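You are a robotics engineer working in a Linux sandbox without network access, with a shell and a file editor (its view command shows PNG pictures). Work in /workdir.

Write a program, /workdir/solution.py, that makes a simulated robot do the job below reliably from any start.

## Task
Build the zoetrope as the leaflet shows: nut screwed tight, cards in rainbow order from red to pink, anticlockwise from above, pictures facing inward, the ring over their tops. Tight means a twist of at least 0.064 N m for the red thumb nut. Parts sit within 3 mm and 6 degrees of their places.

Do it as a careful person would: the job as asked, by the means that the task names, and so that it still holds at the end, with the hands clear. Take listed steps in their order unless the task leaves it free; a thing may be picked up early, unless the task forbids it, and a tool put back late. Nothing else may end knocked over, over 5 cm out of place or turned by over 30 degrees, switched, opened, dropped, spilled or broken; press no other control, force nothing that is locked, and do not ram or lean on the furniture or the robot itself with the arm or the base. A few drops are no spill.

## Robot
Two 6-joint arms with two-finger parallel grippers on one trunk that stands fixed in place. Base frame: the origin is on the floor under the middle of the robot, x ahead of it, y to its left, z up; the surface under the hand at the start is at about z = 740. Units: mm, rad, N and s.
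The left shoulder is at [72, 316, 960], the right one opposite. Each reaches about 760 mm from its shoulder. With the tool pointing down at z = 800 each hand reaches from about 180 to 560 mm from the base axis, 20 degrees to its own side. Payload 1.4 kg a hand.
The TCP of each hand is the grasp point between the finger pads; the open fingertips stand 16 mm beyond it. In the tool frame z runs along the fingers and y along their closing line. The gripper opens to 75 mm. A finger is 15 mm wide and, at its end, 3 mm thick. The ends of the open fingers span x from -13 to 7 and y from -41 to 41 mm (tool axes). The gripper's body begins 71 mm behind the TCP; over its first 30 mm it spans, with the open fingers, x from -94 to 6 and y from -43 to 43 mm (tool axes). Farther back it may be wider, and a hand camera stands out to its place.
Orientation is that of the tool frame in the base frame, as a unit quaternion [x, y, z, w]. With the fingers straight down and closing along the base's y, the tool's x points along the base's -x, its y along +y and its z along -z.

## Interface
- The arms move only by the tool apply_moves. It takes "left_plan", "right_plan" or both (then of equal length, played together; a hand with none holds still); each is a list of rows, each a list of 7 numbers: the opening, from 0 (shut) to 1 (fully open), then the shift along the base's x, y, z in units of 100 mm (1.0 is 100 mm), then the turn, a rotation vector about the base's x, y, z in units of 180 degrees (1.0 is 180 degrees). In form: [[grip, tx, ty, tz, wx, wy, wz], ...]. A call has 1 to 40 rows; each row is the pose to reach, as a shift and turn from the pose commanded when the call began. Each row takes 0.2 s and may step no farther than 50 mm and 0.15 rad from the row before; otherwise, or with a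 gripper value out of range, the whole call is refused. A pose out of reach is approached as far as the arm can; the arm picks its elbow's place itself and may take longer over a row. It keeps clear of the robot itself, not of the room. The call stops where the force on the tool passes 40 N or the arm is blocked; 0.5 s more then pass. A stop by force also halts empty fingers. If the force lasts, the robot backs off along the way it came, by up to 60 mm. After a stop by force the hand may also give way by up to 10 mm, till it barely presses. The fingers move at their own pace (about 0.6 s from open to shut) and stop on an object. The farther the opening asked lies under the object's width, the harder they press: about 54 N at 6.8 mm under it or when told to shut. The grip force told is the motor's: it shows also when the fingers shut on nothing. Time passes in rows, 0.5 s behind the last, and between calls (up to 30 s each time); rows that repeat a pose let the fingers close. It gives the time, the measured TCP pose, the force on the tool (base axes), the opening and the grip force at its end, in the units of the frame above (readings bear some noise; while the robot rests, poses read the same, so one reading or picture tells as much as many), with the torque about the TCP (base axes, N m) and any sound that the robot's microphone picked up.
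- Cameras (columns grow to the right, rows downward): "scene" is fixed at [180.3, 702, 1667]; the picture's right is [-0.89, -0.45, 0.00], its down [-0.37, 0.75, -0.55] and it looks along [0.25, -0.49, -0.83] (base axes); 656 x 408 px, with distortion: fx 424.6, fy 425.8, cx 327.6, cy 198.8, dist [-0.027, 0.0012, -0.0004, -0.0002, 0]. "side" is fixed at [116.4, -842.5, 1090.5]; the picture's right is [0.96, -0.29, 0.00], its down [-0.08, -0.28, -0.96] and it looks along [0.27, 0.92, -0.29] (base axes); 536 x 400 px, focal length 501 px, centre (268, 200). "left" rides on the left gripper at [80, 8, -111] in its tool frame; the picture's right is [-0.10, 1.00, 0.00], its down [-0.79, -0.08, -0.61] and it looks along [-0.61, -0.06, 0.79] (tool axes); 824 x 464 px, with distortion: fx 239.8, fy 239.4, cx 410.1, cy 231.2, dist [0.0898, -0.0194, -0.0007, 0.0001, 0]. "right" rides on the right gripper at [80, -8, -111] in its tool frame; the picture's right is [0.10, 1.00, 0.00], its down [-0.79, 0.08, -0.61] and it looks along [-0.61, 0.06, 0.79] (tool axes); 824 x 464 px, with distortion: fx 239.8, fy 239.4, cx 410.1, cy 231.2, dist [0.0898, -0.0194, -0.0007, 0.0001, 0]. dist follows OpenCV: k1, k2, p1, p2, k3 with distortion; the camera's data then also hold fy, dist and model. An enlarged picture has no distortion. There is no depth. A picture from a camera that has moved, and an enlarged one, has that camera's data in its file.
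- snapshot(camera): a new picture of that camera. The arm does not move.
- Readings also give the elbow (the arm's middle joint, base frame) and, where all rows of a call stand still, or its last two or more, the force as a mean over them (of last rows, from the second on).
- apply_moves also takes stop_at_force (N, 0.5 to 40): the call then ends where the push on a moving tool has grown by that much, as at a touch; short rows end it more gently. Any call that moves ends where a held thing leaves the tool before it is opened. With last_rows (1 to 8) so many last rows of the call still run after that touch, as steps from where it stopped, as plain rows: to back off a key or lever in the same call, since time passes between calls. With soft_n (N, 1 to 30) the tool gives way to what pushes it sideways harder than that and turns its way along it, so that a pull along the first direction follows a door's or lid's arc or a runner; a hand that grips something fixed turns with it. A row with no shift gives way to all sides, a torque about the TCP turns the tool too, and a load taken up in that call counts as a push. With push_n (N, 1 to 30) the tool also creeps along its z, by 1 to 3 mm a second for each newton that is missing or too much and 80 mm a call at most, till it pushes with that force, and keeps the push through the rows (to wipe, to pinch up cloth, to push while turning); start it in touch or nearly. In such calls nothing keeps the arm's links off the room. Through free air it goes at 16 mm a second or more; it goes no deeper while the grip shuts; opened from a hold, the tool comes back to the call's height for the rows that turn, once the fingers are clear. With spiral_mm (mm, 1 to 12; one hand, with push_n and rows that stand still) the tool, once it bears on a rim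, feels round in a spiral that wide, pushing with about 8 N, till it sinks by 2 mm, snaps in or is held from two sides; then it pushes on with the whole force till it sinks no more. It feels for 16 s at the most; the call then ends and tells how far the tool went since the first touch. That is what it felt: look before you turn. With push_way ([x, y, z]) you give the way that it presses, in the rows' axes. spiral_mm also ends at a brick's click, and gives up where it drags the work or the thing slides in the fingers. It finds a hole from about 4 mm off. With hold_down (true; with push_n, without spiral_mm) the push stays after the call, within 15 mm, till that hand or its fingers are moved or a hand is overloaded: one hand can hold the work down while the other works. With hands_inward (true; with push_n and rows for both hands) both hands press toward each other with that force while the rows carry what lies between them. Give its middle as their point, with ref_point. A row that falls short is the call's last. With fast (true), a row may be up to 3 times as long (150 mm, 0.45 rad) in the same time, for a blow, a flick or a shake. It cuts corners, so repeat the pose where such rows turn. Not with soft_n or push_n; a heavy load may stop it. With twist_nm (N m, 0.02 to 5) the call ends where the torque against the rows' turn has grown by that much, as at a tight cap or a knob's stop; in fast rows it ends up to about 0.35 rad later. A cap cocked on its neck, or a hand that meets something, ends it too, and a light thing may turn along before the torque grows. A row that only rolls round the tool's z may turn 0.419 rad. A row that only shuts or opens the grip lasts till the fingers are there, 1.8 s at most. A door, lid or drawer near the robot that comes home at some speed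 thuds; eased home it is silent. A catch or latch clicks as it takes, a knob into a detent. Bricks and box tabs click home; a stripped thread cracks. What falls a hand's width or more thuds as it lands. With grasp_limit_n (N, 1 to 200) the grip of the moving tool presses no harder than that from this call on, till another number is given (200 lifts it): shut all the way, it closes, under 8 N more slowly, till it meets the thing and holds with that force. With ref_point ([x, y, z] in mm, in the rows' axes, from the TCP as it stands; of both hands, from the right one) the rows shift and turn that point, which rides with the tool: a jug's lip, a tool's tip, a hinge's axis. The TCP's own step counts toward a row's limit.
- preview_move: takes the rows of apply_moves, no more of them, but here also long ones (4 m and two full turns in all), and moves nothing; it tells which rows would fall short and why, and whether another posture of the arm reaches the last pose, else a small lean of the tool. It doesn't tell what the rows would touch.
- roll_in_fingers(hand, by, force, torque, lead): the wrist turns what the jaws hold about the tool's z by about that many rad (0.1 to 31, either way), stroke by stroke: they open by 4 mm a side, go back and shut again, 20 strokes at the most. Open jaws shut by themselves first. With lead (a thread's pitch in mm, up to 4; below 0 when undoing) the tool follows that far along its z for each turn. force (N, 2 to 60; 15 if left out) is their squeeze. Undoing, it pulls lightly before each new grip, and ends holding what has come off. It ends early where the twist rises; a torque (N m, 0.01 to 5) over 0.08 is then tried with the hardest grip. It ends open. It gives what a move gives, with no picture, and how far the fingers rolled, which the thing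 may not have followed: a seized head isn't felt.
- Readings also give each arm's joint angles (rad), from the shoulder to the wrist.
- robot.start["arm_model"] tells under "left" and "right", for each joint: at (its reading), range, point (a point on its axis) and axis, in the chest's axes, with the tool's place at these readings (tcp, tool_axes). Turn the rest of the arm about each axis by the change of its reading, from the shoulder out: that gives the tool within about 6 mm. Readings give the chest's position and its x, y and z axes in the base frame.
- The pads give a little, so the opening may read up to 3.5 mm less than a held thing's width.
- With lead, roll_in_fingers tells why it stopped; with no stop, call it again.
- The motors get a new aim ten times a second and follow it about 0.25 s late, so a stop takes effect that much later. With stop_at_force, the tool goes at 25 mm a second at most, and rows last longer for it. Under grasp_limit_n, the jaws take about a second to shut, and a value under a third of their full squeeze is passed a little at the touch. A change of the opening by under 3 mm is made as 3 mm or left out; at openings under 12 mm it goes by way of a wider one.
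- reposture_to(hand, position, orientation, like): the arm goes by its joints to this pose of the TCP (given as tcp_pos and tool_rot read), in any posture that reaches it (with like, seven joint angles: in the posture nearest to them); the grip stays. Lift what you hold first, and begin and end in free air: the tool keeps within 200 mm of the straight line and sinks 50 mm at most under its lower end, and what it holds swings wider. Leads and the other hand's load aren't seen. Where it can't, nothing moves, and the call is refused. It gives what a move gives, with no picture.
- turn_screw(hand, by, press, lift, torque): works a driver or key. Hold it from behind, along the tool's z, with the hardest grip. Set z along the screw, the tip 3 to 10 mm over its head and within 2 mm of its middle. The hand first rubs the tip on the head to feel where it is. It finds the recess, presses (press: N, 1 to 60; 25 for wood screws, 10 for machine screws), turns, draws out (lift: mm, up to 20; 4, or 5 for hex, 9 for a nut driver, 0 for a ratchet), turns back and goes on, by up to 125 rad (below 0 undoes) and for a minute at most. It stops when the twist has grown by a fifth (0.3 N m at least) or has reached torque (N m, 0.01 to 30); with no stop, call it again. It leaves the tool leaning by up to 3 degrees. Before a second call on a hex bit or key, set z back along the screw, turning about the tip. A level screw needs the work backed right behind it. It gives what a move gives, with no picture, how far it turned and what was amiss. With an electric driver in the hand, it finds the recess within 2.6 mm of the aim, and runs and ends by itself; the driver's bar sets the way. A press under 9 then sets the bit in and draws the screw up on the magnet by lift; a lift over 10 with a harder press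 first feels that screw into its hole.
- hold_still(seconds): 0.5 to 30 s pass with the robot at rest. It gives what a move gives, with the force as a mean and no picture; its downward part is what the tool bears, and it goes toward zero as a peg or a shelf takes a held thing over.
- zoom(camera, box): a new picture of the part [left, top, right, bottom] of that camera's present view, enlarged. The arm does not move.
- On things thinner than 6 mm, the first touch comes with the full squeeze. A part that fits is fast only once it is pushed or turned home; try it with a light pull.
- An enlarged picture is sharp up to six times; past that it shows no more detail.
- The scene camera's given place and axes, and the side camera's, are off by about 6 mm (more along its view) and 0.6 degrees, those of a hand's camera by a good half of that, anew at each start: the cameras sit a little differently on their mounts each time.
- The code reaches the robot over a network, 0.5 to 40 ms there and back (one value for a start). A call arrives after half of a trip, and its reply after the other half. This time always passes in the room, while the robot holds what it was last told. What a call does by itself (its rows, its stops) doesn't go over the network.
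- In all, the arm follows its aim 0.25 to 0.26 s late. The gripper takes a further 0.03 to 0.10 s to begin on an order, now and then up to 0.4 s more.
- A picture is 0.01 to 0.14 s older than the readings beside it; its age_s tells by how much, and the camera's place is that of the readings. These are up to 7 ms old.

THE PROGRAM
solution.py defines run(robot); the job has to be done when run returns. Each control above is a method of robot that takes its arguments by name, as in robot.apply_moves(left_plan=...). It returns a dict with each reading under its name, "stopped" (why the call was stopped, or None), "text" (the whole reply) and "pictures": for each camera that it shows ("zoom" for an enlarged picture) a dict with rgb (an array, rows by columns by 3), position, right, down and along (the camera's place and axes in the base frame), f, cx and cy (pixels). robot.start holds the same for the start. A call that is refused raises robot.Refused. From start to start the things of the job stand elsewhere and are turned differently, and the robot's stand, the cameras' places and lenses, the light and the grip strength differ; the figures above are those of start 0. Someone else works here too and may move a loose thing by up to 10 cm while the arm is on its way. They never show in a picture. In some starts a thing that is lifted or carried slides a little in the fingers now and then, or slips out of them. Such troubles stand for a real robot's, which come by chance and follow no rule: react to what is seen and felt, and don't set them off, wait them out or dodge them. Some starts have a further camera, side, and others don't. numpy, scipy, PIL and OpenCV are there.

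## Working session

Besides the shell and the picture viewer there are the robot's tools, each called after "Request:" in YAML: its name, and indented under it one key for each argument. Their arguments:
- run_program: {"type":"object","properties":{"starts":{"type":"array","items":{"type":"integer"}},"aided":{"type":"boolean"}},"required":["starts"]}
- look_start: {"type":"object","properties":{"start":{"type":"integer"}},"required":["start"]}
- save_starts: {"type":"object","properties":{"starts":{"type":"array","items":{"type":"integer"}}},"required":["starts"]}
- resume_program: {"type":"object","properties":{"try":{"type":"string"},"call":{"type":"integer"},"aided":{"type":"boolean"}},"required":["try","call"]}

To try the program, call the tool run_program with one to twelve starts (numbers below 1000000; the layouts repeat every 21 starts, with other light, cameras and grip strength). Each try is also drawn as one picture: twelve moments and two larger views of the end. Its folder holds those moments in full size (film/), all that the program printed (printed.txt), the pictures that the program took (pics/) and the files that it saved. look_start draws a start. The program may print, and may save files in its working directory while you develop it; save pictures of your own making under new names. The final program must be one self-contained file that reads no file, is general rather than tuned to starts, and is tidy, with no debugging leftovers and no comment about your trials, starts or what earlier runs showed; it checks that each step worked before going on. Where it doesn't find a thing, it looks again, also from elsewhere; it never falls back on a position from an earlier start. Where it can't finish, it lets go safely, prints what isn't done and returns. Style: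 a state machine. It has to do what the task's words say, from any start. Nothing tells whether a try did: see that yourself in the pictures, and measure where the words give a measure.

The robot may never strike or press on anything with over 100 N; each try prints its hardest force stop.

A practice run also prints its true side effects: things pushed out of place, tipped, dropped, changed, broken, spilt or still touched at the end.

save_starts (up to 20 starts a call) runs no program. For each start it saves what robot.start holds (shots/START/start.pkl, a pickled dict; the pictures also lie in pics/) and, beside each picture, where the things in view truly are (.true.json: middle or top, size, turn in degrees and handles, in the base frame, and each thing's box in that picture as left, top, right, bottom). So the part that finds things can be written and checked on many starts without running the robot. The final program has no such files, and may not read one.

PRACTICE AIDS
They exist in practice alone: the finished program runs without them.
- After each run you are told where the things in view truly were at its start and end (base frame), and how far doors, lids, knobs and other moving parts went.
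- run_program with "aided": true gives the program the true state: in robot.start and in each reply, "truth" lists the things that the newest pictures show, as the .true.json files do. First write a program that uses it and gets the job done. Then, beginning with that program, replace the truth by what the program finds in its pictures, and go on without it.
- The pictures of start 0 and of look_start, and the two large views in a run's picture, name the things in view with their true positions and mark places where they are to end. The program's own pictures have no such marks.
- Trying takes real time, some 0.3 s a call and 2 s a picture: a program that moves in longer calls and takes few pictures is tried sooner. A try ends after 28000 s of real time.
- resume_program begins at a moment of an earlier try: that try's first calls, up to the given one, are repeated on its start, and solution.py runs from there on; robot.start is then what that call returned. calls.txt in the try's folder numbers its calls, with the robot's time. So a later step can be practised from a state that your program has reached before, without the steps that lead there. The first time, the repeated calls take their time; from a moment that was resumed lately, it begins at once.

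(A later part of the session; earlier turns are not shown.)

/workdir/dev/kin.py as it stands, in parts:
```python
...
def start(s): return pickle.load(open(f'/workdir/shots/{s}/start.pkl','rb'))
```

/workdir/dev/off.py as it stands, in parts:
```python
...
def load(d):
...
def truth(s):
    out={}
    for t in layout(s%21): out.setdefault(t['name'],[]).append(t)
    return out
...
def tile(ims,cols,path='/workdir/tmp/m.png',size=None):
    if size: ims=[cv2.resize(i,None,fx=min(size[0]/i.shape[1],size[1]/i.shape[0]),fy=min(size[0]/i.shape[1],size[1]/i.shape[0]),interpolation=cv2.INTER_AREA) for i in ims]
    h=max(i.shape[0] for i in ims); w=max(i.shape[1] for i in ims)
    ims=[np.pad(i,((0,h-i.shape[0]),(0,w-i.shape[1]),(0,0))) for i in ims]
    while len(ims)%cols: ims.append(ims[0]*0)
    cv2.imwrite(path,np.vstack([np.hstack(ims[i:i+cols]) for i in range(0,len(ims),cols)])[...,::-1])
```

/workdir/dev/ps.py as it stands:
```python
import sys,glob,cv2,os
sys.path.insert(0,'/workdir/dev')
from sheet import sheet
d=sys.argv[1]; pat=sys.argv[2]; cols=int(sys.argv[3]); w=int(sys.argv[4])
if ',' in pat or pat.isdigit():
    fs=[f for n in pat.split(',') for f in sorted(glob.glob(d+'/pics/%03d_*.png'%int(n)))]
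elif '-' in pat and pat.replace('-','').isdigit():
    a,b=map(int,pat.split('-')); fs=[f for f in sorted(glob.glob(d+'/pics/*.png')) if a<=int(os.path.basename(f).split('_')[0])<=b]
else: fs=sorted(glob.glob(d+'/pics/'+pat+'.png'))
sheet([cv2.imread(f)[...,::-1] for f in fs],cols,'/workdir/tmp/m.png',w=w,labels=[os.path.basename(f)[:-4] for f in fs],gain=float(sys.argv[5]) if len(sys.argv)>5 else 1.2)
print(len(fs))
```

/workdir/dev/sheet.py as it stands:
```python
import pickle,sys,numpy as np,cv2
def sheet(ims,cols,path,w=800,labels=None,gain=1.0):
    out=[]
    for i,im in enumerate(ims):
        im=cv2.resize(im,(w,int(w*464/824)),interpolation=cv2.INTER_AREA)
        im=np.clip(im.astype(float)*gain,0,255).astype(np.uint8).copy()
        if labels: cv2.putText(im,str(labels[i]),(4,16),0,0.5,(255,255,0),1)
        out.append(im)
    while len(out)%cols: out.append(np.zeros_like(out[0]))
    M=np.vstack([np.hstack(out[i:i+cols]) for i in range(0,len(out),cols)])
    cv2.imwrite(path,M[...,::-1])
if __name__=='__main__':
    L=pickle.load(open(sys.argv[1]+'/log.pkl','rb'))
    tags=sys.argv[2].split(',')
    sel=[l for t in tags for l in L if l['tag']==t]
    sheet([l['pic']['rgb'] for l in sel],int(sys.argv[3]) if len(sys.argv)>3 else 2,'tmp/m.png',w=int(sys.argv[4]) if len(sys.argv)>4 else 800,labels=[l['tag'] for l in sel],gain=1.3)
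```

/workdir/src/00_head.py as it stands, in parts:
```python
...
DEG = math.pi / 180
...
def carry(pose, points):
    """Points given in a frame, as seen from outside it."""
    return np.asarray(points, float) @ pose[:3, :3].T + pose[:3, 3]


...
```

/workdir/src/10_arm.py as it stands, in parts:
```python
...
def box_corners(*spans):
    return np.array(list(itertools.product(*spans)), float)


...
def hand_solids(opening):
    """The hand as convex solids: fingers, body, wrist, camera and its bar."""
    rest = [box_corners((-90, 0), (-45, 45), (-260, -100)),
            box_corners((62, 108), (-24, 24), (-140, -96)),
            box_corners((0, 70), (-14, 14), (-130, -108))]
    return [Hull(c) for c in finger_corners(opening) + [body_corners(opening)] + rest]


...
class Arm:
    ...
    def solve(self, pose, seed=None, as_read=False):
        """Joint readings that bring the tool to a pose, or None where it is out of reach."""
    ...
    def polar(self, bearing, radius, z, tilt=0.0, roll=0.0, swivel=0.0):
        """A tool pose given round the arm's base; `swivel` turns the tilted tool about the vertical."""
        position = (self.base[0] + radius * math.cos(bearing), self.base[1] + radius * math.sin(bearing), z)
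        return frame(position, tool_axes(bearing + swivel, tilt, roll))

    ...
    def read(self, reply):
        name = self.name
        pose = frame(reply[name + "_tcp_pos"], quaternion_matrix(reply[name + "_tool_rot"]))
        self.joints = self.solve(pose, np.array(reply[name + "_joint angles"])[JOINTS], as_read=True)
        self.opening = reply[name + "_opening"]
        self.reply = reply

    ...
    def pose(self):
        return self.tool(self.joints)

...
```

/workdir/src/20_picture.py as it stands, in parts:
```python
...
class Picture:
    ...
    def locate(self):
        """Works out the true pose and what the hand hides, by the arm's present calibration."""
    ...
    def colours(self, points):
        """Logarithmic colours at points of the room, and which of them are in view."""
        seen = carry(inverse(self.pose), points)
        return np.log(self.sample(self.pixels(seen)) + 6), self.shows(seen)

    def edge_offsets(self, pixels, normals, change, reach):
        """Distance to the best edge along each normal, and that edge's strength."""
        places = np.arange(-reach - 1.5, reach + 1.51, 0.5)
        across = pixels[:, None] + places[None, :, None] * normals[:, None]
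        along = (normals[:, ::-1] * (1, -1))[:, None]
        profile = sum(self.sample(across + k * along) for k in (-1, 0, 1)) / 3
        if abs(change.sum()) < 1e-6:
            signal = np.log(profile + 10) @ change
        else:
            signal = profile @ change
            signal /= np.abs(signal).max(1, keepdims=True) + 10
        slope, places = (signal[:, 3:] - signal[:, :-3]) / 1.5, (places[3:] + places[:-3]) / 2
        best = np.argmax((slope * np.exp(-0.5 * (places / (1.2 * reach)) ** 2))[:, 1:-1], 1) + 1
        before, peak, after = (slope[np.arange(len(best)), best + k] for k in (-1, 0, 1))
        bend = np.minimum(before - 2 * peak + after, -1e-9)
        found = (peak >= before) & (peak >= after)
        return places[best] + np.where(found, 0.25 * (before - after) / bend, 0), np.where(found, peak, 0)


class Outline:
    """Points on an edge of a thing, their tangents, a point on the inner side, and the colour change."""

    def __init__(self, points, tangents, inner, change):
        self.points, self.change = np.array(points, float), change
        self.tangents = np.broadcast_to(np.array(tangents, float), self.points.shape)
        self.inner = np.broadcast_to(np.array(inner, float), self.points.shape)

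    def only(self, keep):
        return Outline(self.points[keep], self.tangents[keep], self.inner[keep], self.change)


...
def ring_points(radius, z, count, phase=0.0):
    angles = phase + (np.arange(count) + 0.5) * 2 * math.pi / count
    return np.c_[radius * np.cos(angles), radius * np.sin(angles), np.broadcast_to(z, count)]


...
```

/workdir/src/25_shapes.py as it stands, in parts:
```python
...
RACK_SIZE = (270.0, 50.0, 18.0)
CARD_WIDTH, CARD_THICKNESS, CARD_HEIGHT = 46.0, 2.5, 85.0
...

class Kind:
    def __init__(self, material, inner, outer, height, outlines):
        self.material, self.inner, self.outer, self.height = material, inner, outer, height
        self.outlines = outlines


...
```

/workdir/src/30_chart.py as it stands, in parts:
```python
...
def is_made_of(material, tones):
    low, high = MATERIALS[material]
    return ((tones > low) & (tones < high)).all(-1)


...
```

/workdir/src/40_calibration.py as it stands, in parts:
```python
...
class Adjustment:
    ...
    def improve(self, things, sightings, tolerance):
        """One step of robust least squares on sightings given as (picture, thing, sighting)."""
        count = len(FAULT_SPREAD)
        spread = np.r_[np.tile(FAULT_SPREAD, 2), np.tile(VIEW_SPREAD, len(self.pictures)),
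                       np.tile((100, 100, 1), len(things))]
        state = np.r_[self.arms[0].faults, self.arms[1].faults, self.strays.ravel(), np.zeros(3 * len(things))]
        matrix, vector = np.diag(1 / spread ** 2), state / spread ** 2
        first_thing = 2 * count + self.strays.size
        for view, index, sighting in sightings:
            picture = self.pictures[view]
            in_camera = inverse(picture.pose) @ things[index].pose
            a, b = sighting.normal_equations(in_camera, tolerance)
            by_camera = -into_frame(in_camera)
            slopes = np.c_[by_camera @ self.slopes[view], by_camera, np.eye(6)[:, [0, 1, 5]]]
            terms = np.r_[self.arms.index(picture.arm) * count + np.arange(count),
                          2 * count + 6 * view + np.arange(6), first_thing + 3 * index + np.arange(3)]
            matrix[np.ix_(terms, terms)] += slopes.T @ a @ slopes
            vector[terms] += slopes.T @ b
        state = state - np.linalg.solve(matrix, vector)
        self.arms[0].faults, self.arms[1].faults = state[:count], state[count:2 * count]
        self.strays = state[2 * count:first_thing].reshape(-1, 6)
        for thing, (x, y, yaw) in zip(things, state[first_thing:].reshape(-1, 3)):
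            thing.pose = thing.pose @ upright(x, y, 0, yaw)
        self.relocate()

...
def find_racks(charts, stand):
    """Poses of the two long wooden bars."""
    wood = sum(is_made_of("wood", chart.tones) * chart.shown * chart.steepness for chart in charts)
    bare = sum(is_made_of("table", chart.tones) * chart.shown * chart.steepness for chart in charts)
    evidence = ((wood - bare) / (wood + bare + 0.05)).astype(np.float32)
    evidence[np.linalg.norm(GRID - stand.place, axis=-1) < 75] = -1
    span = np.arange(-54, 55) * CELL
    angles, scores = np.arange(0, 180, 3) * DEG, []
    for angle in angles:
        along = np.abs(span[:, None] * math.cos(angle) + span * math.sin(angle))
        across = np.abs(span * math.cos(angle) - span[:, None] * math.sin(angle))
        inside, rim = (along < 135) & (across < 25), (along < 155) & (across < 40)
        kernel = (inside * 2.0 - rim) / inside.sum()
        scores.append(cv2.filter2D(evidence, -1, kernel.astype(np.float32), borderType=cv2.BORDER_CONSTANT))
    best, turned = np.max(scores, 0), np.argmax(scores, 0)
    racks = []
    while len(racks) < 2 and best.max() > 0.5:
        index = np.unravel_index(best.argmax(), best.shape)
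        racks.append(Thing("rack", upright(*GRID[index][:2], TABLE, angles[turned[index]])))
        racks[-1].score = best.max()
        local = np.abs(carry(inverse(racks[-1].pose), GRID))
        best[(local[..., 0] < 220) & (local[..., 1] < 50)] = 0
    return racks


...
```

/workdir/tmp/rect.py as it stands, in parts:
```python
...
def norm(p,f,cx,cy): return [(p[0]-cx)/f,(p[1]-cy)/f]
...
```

```bash
cd /workdir && python3 - <<'E'
s=open('src/20_picture.py').read()
old=s[s.index("        best = np.argmax((slope"):s.index("class Outline:")]
new='''        before, peak, after = slope[:, :-2], slope[:, 1:-1], slope[:, 2:]
        strength = np.where((peak >= before) & (peak >= after), peak, 0)
        offsets = places[1:-1] + 0.25 * (before - after) / np.minimum(before - 2 * peak + after, -1e-9)
        best = np.arange(len(pixels)), np.argmax(strength * np.exp(-0.5 * (places[1:-1] / (1.2 * reach)) ** 2), 1)
        return offsets[best], strength[best]


'''
s=s.replace(old,new)
open('src/20_picture.py','w').write(s)
s=open('src/40_calibration.py').read()
s=s.replace("""                       np.tile((100, 100, 1), len(things))]""","""                       np.ravel([(100, 100, 0.1 if thing.name == "rack" else 1e-4) for thing in things])]""")
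open('src/40_calibration.py','w').write(s)
E
python3 tmp/o4.py runs/009_start{0,3,11,13,17,18}
```

```text
  fingers left [-2.39 -1.6  -2.71] 0.99
  fingers right [ 2.14 -2.09 -5.32] 0.97
runs/009_start0 7.8s {'stand': [5.9], 'turntable': [5.3], 'ring': [4.5], 'nut': [9.2], 'collar': [6.6, 6.3], 'hits': array([352., 422., 460., 102.,  95.,  90., 180., 124.])} [np.float32(1.19), np.float32(1.13)]
   stand [-4.9 -5.1] | turntable [-11.5  -6.2] | ring [-13.1  -4.5] | nut [-6.8 -7.1] | collar [-4.9 -6.5] | collar [-7.  -2.2] | rack [-1.  -7.3] yaw -1.6 | rack [-0.7 -1.7] yaw -1.3
   med miss 0.41 px, strays rms [0.31 0.34 0.35 0.09 0.08 0.08]
    left [ 0.3  0.  -0.1  0.2 -0.2 -0.9  0.   0.1  0.1 -0.1 -0.2 -0.2  0.6  0.9  0.8 -0.4 -0.2  0.1 -0.4  0.1 -0.8]
    right [ 0.1  0.3 -0.2  1.2  1.1 -1.1 -0.1  0.2 -0.  -0.3 -0.7  0.1  0.2  1.5  0.9  0.2 -0.2 -0.2  0.7  0.2 -0.7]
  fingers left [ 0.78 -0.59 -4.08] 0.86
  fingers right [ 0.04 -3.09  3.96] 0.75
runs/009_start3 7.5s {'stand': [6.2], 'turntable': [8.3], 'ring': [5.4], 'nut': [8.2], 'collar': [6.3, 5.0], 'hits': array([437., 428., 472.,  91.,  76.,  58., 210., 227.])} [np.float32(1.43), np.float32(1.37)]
   stand [ 9.4 -5.2] | turntable [ 7.4 -4.3] | ring [ 2.2 -4.3] | nut [12.4 -6.9] | collar [13.2 -9.3] | collar [ 8.1 -6.4] | rack [15.2 -1.9] yaw -1.6 | rack [15.7 -4.5] yaw -1.5
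   med miss 0.43 px, strays rms [0.37 0.26 0.44 0.06 0.08 0.1 ]
    left [ 0.3  0.2 -0.6 -1.5 -0.4 -2.9 -0.2 -0.3 -0.1  0.1 -0.4 -0.1  0.5  0.9  0.7  0.1  1.   0.4  0.1  0.4 -0.3]
    right [-0.4  0.  -0.3  0.1 -0.4 -1.2  0.4  0.5 -0.9 -0.3 -1.1 -0.2  0.   0.6  0.5 -0.7  0.3 -0.1 -0.  -0.6 -0.2]
  fingers left [-0.94 -1.32 -1.22] 0.71
  fingers right [ 1.32 -1.73 -0.11] 0.54
runs/009_start11 7.0s {'stand': [5.8, 0.2], 'turntable': [3.7], 'ring': [6.6], 'nut': [5.6], 'collar': [6.7, 5.8], 'hits': array([455., 330., 634.,  76.,  93.,  73., 192., 248.])} [np.float32(1.41), np.float32(1.11)]
   stand [ 5.  -0.3] | turntable [ 3.9 -0.6] | ring [ 4.3 -2.6] | nut [ 3.4 -1.4] | collar [ 5.6 -2.2] | collar [ 4.8 -0.4] | rack [5.4 0.1] yaw 0.3 | rack [ 235.9 -120.2] yaw 18.9
   med miss 0.37 px, strays rms [0.36 0.22 0.33 0.1  0.08 0.07]
    left [ 0.2  0.2 -0.3 -0.5  0.1 -0.9  0.1  0.1 -0.2 -0.2 -0.7 -0.1  0.3  0.8  0.7 -0.5 -0.7  0.1  0.1  0.4 -0.2]
    right [-0.1 -0.1 -0.2 -0.  -0.3  0.8  0.3 -0.2  0.9 -0.5 -0.5 -0.1  0.9  1.5  1.  -0.1  0.2  0.1  1.4  0.1 -0.3]
  fingers left [-0.45  1.03 -3.08] 0.69
  fingers right [ 1.78 -2.72 -2.95] 0.61
runs/009_start13 6.9s {'stand': [6.3], 'turntable': [8.8], 'ring': [6.3], 'nut': [5.0], 'collar': [7.3, 4.8], 'hits': array([410., 398., 468.,  59.,  70.,  62., 228., 179.])} [np.float32(1.34), np.float32(1.28)]
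   stand [-7.1  8.9] | turntable [-2.4  6.2] | ring [-0.2  7.4] | nut [-10.   6.] | collar [-6.6  6.3] | collar [-8.5  4.4] | rack [-10.1   7.1] yaw 0.5 | rack [-12.2   8.7] yaw 0.8
   med miss 0.47 px, strays rms [0.27 0.2  0.32 0.08 0.1  0.08]
    left [-0.2  0.4  0.3  0.8  0.5  0.8  0.2  0.   1.1 -0.4 -0.2  0.1  0.6  1.   0.9 -0.1  0.5 -0.3 -0.2  0.4 -0.6]
    right [ 0.5 -0.1 -0.4  0.1  0.6  0.3 -0.2  0.2  0.5 -0.3  0.2  0.3  0.3  0.7  0.7 -0.2 -0.6  0.1  0.5 -0.3 -0.3]
  fingers left [-3.68 -1.15  5.36] 0.74
  fingers right [0. 0. 0.] 0.26
runs/009_start17 7.3s {'stand': [7.1], 'turntable': [3.9, 0.2], 'ring': [7.6], 'nut': [9.2], 'collar': [7.2, 5.4], 'hits': array([434., 334., 644., 125., 102.,  44., 140., 169.])} [np.float32(1.34), np.float32(1.11)]
   stand [  2.9 -15.2] | turntable [ -4.6 -19.4] | ring [-12.  -17.6] | nut [ 0.2 -9.5] | collar [ -0.1 -11.3] | collar [  2.7 -20.4] | rack [ 17.2 -12. ] yaw -2.9 | rack [225.7 -40.2] yaw 16.0
   med miss 0.45 px, strays rms [0.36 0.33 0.34 0.1  0.08 0.1 ]
    left [ 1.1  0.5 -0.9 -1.4  1.1 -0.2 -0.7  0.1  0.3 -0.3 -0.1 -0.5  0.2  0.8  0.4  0.4 -0.2 -0.   0.5  0.1 -0.1]
    right [-0.9  0.8  0.5  1.5 -0.3 -0.1  1.1  0.1  1.3 -0.4 -0.4 -0.5 -0.1  0.9  0.7 -0.5 -0.1  0.2 -4.8 -0.6  0.1]
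  fingers left [1.23 2.2  6.37] 0.6
  fingers right [-3.09 -2.4   2.81] 0.74
runs/009_start18 7.1s {'stand': [5.1], 'turntable': [4.8, 0.2], 'ring': [8.4], 'nut': [7.9], 'collar': [7.4, 6.6], 'hits': array([437., 321., 644.,  88.,  79.,  84., 222., 229.])} [np.float32(1.39), np.float32(1.24)]
   stand [-16.1  29. ] | turntable [-5.2 27.6] | ring [ 5.2 21. ] | nut [-2.3 19.4] | collar [-9.4 22.8] | collar [-11.4  18.4] | rack [-21.9  21. ] yaw 2.6 | rack [-21.1  25.5] yaw 2.3
   med miss 0.44 px, strays rms [0.33 0.29 0.37 0.11 0.08 0.08]
    left [-0.8  0.3  0.1  2.9  0.9  0.4  1.2  0.   0.5  0.2 -0.3  0.4  0.6  1.6  1.  -0.3  0.5 -0.2  0.8  0.5 -0.3]
    right [ 1.   0.1 -0.5 -1.2  0.4 -0.8 -0.6  0.2  0.7 -0.3 -0.   0.5  0.1  0.5  0.7 -0.3 -0.1 -0.2  1.3  0.  -0.4]
```

```bash
cd /workdir && python3 - <<'E'
s=open('src/40_calibration.py').read()
old=s[s.index("    wood = sum(is_made_of"):s.index("    evidence[np.linalg")]
new='''    weights = [chart.shown * chart.steepness for chart in charts]
    votes = [is_made_of("wood", chart.tones) * 1.0 - is_made_of("table", chart.tones) for chart in charts]
    evidence = (sum(w * v for w, v in zip(weights, votes)) / (sum(weights) + 0.05)).astype(np.float32)
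'''
s=s.replace(old,new)
s=s.replace("while len(racks) < 2 and","while len(racks) < 3 and")
open('src/40_calibration.py','w').write(s)
E
python3 tmp/o4.py runs/009_start{11,17,0} | grep -v "left\|right"
cat > tmp/o7.py <<'E'
exec(open('/workdir/dev/off.py').read())
from kin import start
for s in range(20):
    st=start(s); T=truth(s)
    print(s,np.round(st['left_tcp_pos']),np.round(st['right_tcp_pos']),' '.join('%s(%d,%d)'%(k.split()[-1][:4],*t['centre'][:2]) for k,v in sorted(T.items()) for t in v if 'picture' not in k))
E
python3 tmp/o7.py
```

```text
runs/009_start11 7.4s {'stand': [5.8, 0.2], 'turntable': [3.7], 'ring': [6.6], 'nut': [5.6], 'collar': [6.7, 5.8], 'hits': array([453., 330., 632.,  76.,  92.,  75., 247., 192.])} [np.float32(1.07), np.float32(1.04)]
   stand [ 5.  -0.2] | turntable [ 3.9 -0.5] | ring [ 4.3 -2.6] | nut [ 3.4 -1.3] | collar [ 5.6 -2.1] | collar [ 4.9 -0.3] | rack [ 235.9 -120.1] yaw 18.9 | rack [5.4 0.1] yaw 0.3
   med miss 0.38 px, strays rms [0.36 0.22 0.33 0.1  0.08 0.07]
runs/009_start17 7.0s {'stand': [7.1], 'turntable': [3.9, 0.2], 'ring': [7.6], 'nut': [9.2], 'collar': [7.2, 5.4], 'hits': array([434., 334., 646., 124., 101.,  44., 139., 168.])} [np.float32(1.08), np.float32(1.04)]
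   stand [  2.9 -15.1] | turntable [ -4.6 -19.3] | ring [-12.  -17.6] | nut [ 0.2 -9.5] | collar [ -0.1 -11.3] | collar [  2.7 -20.4] | rack [ 17.1 -11.9] yaw -2.9 | rack [225.6 -40.2] yaw 16.0
   med miss 0.46 px, strays rms [0.36 0.33 0.34 0.1  0.08 0.1 ]
runs/009_start0 6.8s {'stand': [5.9], 'turntable': [5.3], 'ring': [4.5], 'nut': [9.2], 'collar': [6.6, 6.3], 'hits': array([352., 422., 459., 101.,  94.,  91., 182., 122.])} [np.float32(0.98), np.float32(0.84)]
   stand [-5.  -5.2] | turntable [-11.6  -6.3] | ring [-13.3  -4.5] | nut [-6.9 -7.1] | collar [-4.9 -6.6] | collar [-7.  -2.2] | rack [-1.  -7.4] yaw -1.6 | rack [-0.7 -1.8] yaw -1.3
   med miss 0.40 px, strays rms [0.31 0.34 0.35 0.09 0.07 0.08]
0 [177. 531. 963.] [272.  30. 963.] ring(381,-277) coll(349,91) coll(573,270) rack(355,446) rack(530,450) nut(542,161) turn(531,-40) stan(438,203)
1 [323. 228. 963.] [272. -21. 963.] ring(420,-278) coll(624,-33) coll(414,134) rack(373,324) rack(552,339) nut(335,28) turn(481,-64) stan(552,119)
2 [ 215.  505. 1024.] [272. -22. 963.] ring(397,-369) coll(462,300) coll(326,187) rack(307,367) nut(384,130) turn(517,-122) stan(543,139)
3 [ 244.  482. 1008.] [322. -88. 963.] ring(516,-404) coll(683,13) coll(658,218) rack(338,330) rack(460,305) nut(560,218) turn(470,-177) stan(525,26)
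4 [367. 263. 963.] [ 285. -424.  960.] ring(445,-344) coll(412,-41) coll(380,177) rack(415,352) rack(597,332) nut(515,-67) turn(650,-125) stan(499,79)
5 [ 311.  323. 1017.] [273. -16. 963.] ring(433,-308) coll(350,-11) coll(667,42) rack(393,428) rack(522,439) nut(366,-69) turn(565,-75) stan(450,196)
6 [224. 497. 994.] [269. -52. 999.] ring(475,-351) coll(383,201) coll(676,-275) rack(435,409) rack(560,356) nut(415,77) turn(559,-115) stan(521,53)
7 [220. 618. 963.] [ 308. -374.  959.] ring(473,-270) coll(460,301) coll(632,-70) rack(416,483) rack(566,494) nut(520,38) turn(673,116) stan(496,147)
8 [345. 315. 963.] [270. -44. 963.] ring(468,-329) coll(656,23) coll(359,-103) rack(380,346) rack(574,355) nut(452,236) turn(477,-68) stan(489,120)
9 [ 323.  226. 1015.] [ 281. -431. 1003.] ring(470,-358) coll(363,47) coll(537,-49) rack(407,327) rack(567,334) nut(363,-156) turn(546,-172) stan(465,68)
10 [222. 503. 963.] [ 288. -415.  959.] ring(481,-353) coll(599,-22) coll(655,-5) rack(381,343) rack(570,372) nut(474,0) turn(459,-118) stan(520,128)
11 [ 201.  512. 1025.] [ 300. -394.  962.] ring(510,-320) coll(530,41) coll(585,222) rack(457,394) nut(743,-104) turn(709,27) stan(472,174)
12 [ 226.  502. 1004.] [267. -58. 999.] ring(389,-375) coll(629,-25) coll(388,151) rack(397,378) nut(491,112) turn(444,-164) stan(612,108)
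13 [ 239.  492. 1002.] [267. -62. 963.] ring(572,-348) coll(366,165) coll(466,46) rack(460,317) rack(566,393) nut(395,284) turn(544,-148) stan(593,76)
14 [210. 515. 963.] [271. -45. 987.] ring(405,-312) coll(592,48) coll(639,63) rack(401,401) rack(538,410) nut(415,92) turn(619,-161) stan(530,170)
15 [ 180.  529. 1020.] [272. -14. 963.] ring(402,-157) coll(640,282) coll(418,60) rack(440,506) nut(412,319) turn(631,-108) stan(507,196)
16 [322. 230. 963.] [269. -51. 963.] ring(400,-284) coll(382,84) coll(542,53) rack(378,300) rack(537,408) nut(508,-6) turn(582,-124) stan(506,155)
17 [202. 516. 964.] [270. -40. 963.] ring(536,-299) coll(447,-5) coll(649,140) rack(441,482) nut(385,22) turn(614,-61) stan(518,119)
18 [230. 608. 961.] [271. -24. 963.] ring(548,-216) coll(528,110) coll(403,158) rack(448,422) rack(560,436) nut(474,-38) turn(668,12) stan(677,281)
19 [310. 246. 999.] [271. -40. 999.] ring(380,-342) coll(367,19) coll(381,-100) rack(323,303) rack(478,339) nut(389,-210) turn(540,-134) stan(511,108)
```

```bash
cd /workdir && cat > tmp/o8.py <<'E'
exec(open('/workdir/dev/off.py').read())
arms,pics,log=load('runs/009_start0')
SURVEY={'left':[(28,380,1000,8,0),(12,450,930,0,-90),(0,330,1010,5,0),(5,540,960,32,0),(-22,440,925,0,-80),(-25,520,960,25,0),(-48,450,950,5,-40),(-35,330,1000,0,-30),(-30,400,925,0,85)],
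'right':[(5,330,1010,5,0),(0,440,925,0,85),(-12,520,960,25,0),(-25,440,925,0,-80),(-42,540,960,28,-20),(-48,450,950,5,-40),(-30,330,1000,0,-30)]}
ims=[];tot=0
for n,a in arms.items():
    p=[p for p in pics.values() if p.arm is a and not p.zoom][0]
    for b,r,z,t,roll in SURVEY[n]:
        q=a.solve(a.polar(a.side*b*DEG,r,z,t*DEG,a.side*roll*DEG))
        if q is None: print(n,b,r,'unreachable'); continue
        p.joints=q; p.locate(); c,sh=p.colours(GRID)
        rays=p.pose[:3,3]-GRID; w=sh*(rays[...,2]/np.linalg.norm(rays,axis=-1))**2; tot=tot+w
        im=np.ascontiguousarray((w*255).astype(np.uint8)[::-1,::-1,None].repeat(3,2))
        cv2.rectangle(im,(int((800-720)/3),int((830-780)/3)),(int((800+480)/3),int((830-300)/3)),(255,0,0))
        cv2.putText(im,'%s %s'%(n,(b,r,z,t,roll)),(3,14),0,.45,(255,255,0)); ims.append(im)
im=np.ascontiguousarray((np.clip(tot/4,0,1)*255).astype(np.uint8)[::-1,::-1,None].repeat(3,2));cv2.rectangle(im,(int((800-720)/3),int((830-780)/3)),(int((800+480)/3),int((830-300)/3)),(255,0,0)); ims.append(im)
tile(ims,4)
E
python3 tmp/o8.py
```

```text
(no output)
```

View /workdir/tmp/m.png

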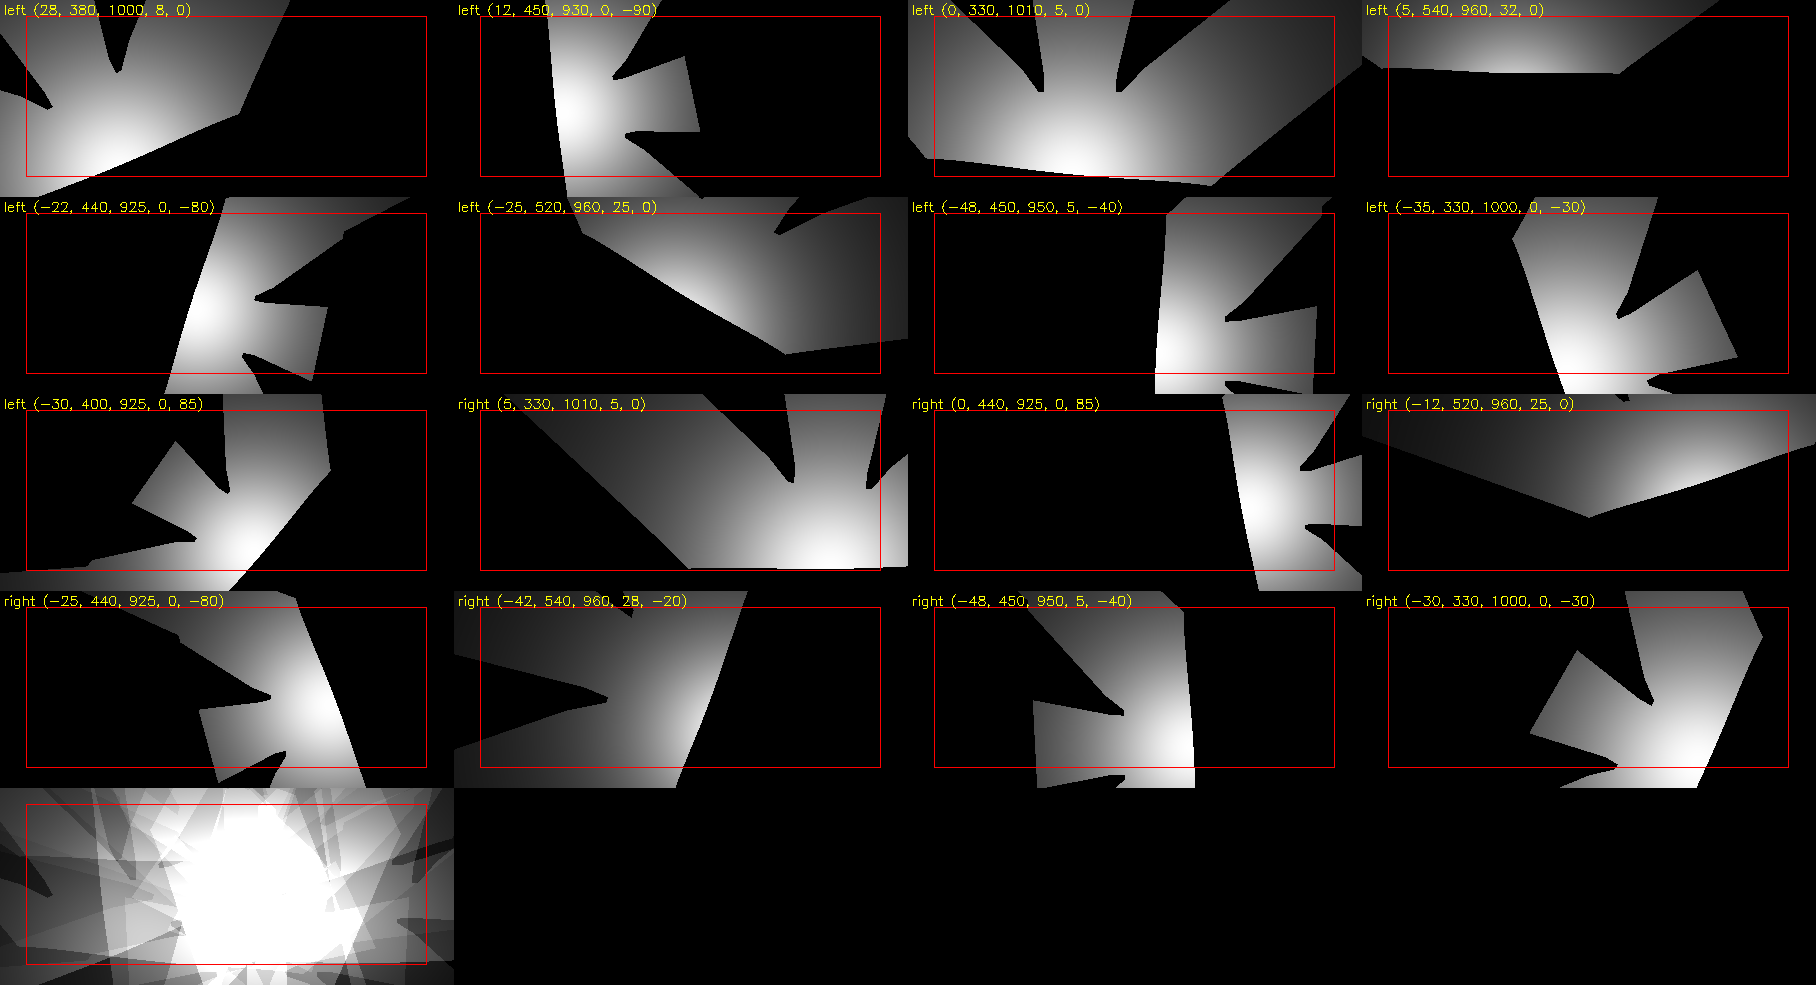

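```bash
cd /workdir
cat > tmp/o9.py <<'E'
exec(open('/workdir/dev/off.py').read())
arms,pics,log=load('runs/009_start0')
a=arms['left']; a.faults*=0
print(a.limits)
def reach(z,tilt,sw,roll=0):
    q=None;best=0
    for r in range(380,800,5):
        q2=a.solve(a.polar(-.4,r,z,tilt*DEG,roll*DEG,sw*DEG),q)
        if q2 is not None: q=q2;best=r
        elif best: break
    return best
for z in(750,775,830,880):
    print('z',z)
    for sw in(0,30,60,90,115):
        print('  sw',sw,[(t,reach(z,t,sw)) for t in(-15,0,10,20,30,40,45,50,55,60,70)])
for t in (35,40,45,48,50,55): 
    P=a.polar(0,500,0,t*DEG); print(t,[round(float(carry(P,h.corners)[:,2].min()),1) for h in hand_solids(40)])
E
python3 tmp/o9.py
```

```text
[[-2.55  2.99]
 [-1.51  2.03]
 [ 0.5   3.02]
 [-1.51  1.51]
 [ 0.06  3.08]
 [-2.03  2.03]]
z 750
  sw 0 [(-15, 425), (0, 485), (10, 525), (20, 570), (30, 610), (40, 650), (45, 670), (50, 685), (55, 700), (60, 715), (70, 735)]
  sw 30 [(-15, 435), (0, 490), (10, 525), (20, 565), (30, 600), (40, 635), (45, 650), (50, 665), (55, 680), (60, 690), (70, 710)]
  sw 60 [(-15, 470), (0, 505), (10, 530), (20, 550), (30, 570), (40, 585), (45, 595), (50, 600), (55, 610), (60, 615), (70, 630)]
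  sw 90 [(-15, 520), (0, 525), (10, 530), (20, 525), (30, 525), (40, 515), (45, 510), (50, 505), (55, 495), (60, 0), (70, 0)]
  sw 115 [(-15, 565), (0, 545), (10, 530), (20, 0), (30, 0), (40, 0), (45, 0), (50, 0), (55, 0), (60, 0), (70, 0)]
z 775
  sw 0 [(-15, 420), (0, 480), (10, 525), (20, 565), (30, 610), (40, 650), (45, 670), (50, 685), (55, 700), (60, 715), (70, 735)]
  sw 30 [(-15, 435), (0, 490), (10, 525), (20, 560), (30, 600), (40, 635), (45, 650), (50, 665), (55, 680), (60, 690), (70, 710)]
  sw 60 [(-15, 470), (0, 505), (10, 525), (20, 545), (30, 565), (40, 585), (45, 595), (50, 600), (55, 610), (60, 615), (70, 635)]
  sw 90 [(-15, 520), (0, 525), (10, 525), (20, 525), (30, 520), (40, 515), (45, 510), (50, 500), (55, 495), (60, 0), (70, 0)]
  sw 115 [(-15, 565), (0, 545), (10, 525), (20, 0), (30, 0), (40, 0), (45, 0), (50, 0), (55, 0), (60, 0), (70, 0)]
z 830
  sw 0 [(-15, 405), (0, 475), (10, 515), (20, 560), (30, 600), (40, 645), (45, 665), (50, 680), (55, 700), (60, 715), (70, 740)]
  sw 30 [(-15, 415), (0, 480), (10, 515), (20, 555), (30, 590), (40, 625), (45, 645), (50, 660), (55, 675), (60, 690), (70, 715)]
  sw 60 [(-15, 460), (0, 495), (10, 515), (20, 535), (30, 555), (40, 575), (45, 585), (50, 595), (55, 605), (60, 615), (70, 635)]
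  sw 90 [(-15, 510), (0, 515), (10, 515), (20, 515), (30, 510), (40, 505), (45, 500), (50, 490), (55, 475), (60, 0), (70, 0)]
  sw 115 [(-15, 555), (0, 535), (10, 515), (20, 0), (30, 0), (40, 0), (45, 0), (50, 0), (55, 0), (60, 0), (70, 0)]
z 880
  sw 0 [(-15, 0), (0, 460), (10, 500), (20, 545), (30, 590), (40, 635), (45, 655), (50, 675), (55, 690), (60, 710), (70, 740)]
  sw 30 [(-15, 390), (0, 465), (10, 500), (20, 540), (30, 575), (40, 615), (45, 635), (50, 650), (55, 670), (60, 685), (70, 715)]
  sw 60 [(-15, 435), (0, 480), (10, 500), (20, 525), (30, 545), (40, 565), (45, 575), (50, 585), (55, 595), (60, 605), (70, 630)]
  sw 90 [(-15, 495), (0, 500), (10, 500), (20, 500), (30, 490), (40, 480), (45, 470), (50, 460), (55, 435), (60, 0), (70, 0)]
  sw 115 [(-15, 545), (0, 520), (10, 495), (20, 0), (30, 0), (40, 0), (45, 0), (50, 0), (55, 0), (60, 0), (70, 0)]
35 [-16.3, 6.0, -16.3, 6.0, 42.7, 81.9, 16.7, 48.3]
40 [-15.8, 5.0, -15.8, 5.0, 39.2, 76.6, 4.1, 37.7]
45 [-15.2, 4.0, -15.2, 4.0, 35.4, 70.7, -8.5, 26.9]
48 [-14.8, 3.4, -14.8, 3.4, 32.9, 66.9, -16.0, 20.2]
50 [-14.5, 3.0, -14.5, 3.0, 31.3, 64.3, -21.0, 15.8]
55 [-13.7, 1.9, -13.7, 1.9, 27.0, 57.4, -33.4, 4.6]
```

```bash
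cd /workdir && python3 - <<'E'
s=open('src/25_shapes.py').read()
old=s[s.index("class Kind:"):]
new='''def lathe(*profile):
    """Points on a turned shape, given its corners as (radius, z)."""
    points = []
    for start, end in zip(profile, profile[1:]):
        for radius, z in np.linspace(start, end, 2 + int(math.dist(start, end) / 8)):
            points.append(ring_points(radius, z, max(6, int(radius))))
    return np.vstack(points)


def slab(length, width, height):
    """Points on the top and the sides of a box that stands on the origin."""
    spans = [np.linspace(low, high, 2 + int((high - low) / 8))
             for low, high in ((-length / 2, length / 2), (-width / 2, width / 2), (0, height))]
    points = box_corners(*spans)
    return points[(np.abs(points) >= np.array([length / 2, width / 2, height]) - 0.01).any(1)]


class Kind:
    """How a kind of thing looks and how it is held.

    `floor` is the height to which the fingertips go, `width` what they close on, `squeeze` in N.
    """

    def __init__(self, material, radii, outlines, surface, width, floor, squeeze):
        self.material, (self.inner, self.outer) = material, radii
        self.outlines, self.surface = outlines, surface
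        self.width, self.floor, self.squeeze = width, floor, squeeze
        self.height = surface[:, 2].max()


KINDS = {
    "stand": Kind("wood", (0, 62), stand_outlines,
                  lathe((62, 0), (62, 13), (14, 28), (14, 38), (4, 38), (4, 115)), 8, 70, 200),
    "turntable": Kind("white", (0, 77), turntable_outlines,
                      lathe((77, 0), (77, 18), (16, 18), (16, 40), (4, 40)), 32, 22, 200),
    "ring": Kind("black", (57, 80), ring_outlines, lathe((57, 0), (57, 16), (80, 16), (80, 0)), 22.5, 3, 200),
    "collar": Kind("brass", (3, 11), collar_outlines, lathe((11, 0), (11, 12), (4, 12)), 22, 3, 200),
    "nut": Kind("red", (0, 14), nut_outlines, lathe((9, 0), (14, 4), (14, 14), (3, 14)), 28, 4, 200),
    "rack": Kind("wood", (0, 137), rack_outlines, slab(*RACK_SIZE), 50, 4, 200),
    "card": Kind(None, (0, 23), None, slab(CARD_WIDTH, CARD_THICKNESS, CARD_HEIGHT), 2.5, 65, 200),
}


class Thing:
    def __init__(self, name, pose):
        self.name, self.kind, self.pose = name, KINDS[name], pose

    @property
    def place(self):
        return self.pose[:3, 3]

    @property
    def surface(self):
        return carry(self.pose, self.kind.surface)
'''
s=s.replace(old,new)
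open('src/25_shapes.py','w').write(s)
E
python3 dev/ps.py runs/007_start0 '*zoom' 3 620; ls runs/005_start0/pics | head -50
```

```text
13
000_left.json
000_left.png
000_right.json
000_right.png
000_scene.json
000_scene.png
000_side.json
000_side.png
002_right.json
002_right.png
003_zoom.json
003_zoom.png
004_zoom.json
004_zoom.png
007_right.json
007_right.png
008_zoom.json
008_zoom.png
009_zoom.json
009_zoom.png
010_zoom.json
010_zoom.png
012_right.json
012_right.png
013_zoom.json
013_zoom.png
017_left.json
017_left.png
018_zoom.json
018_zoom.png
019_zoom.json
019_zoom.png
023_left.json
023_left.png
024_zoom.json
024_zoom.png
025_zoom.json
025_zoom.png
030_left.json
030_left.png
031_zoom.json
031_zoom.png
036_left.json
036_left.png
037_zoom.json
037_zoom.png
038_zoom.json
038_zoom.png
```

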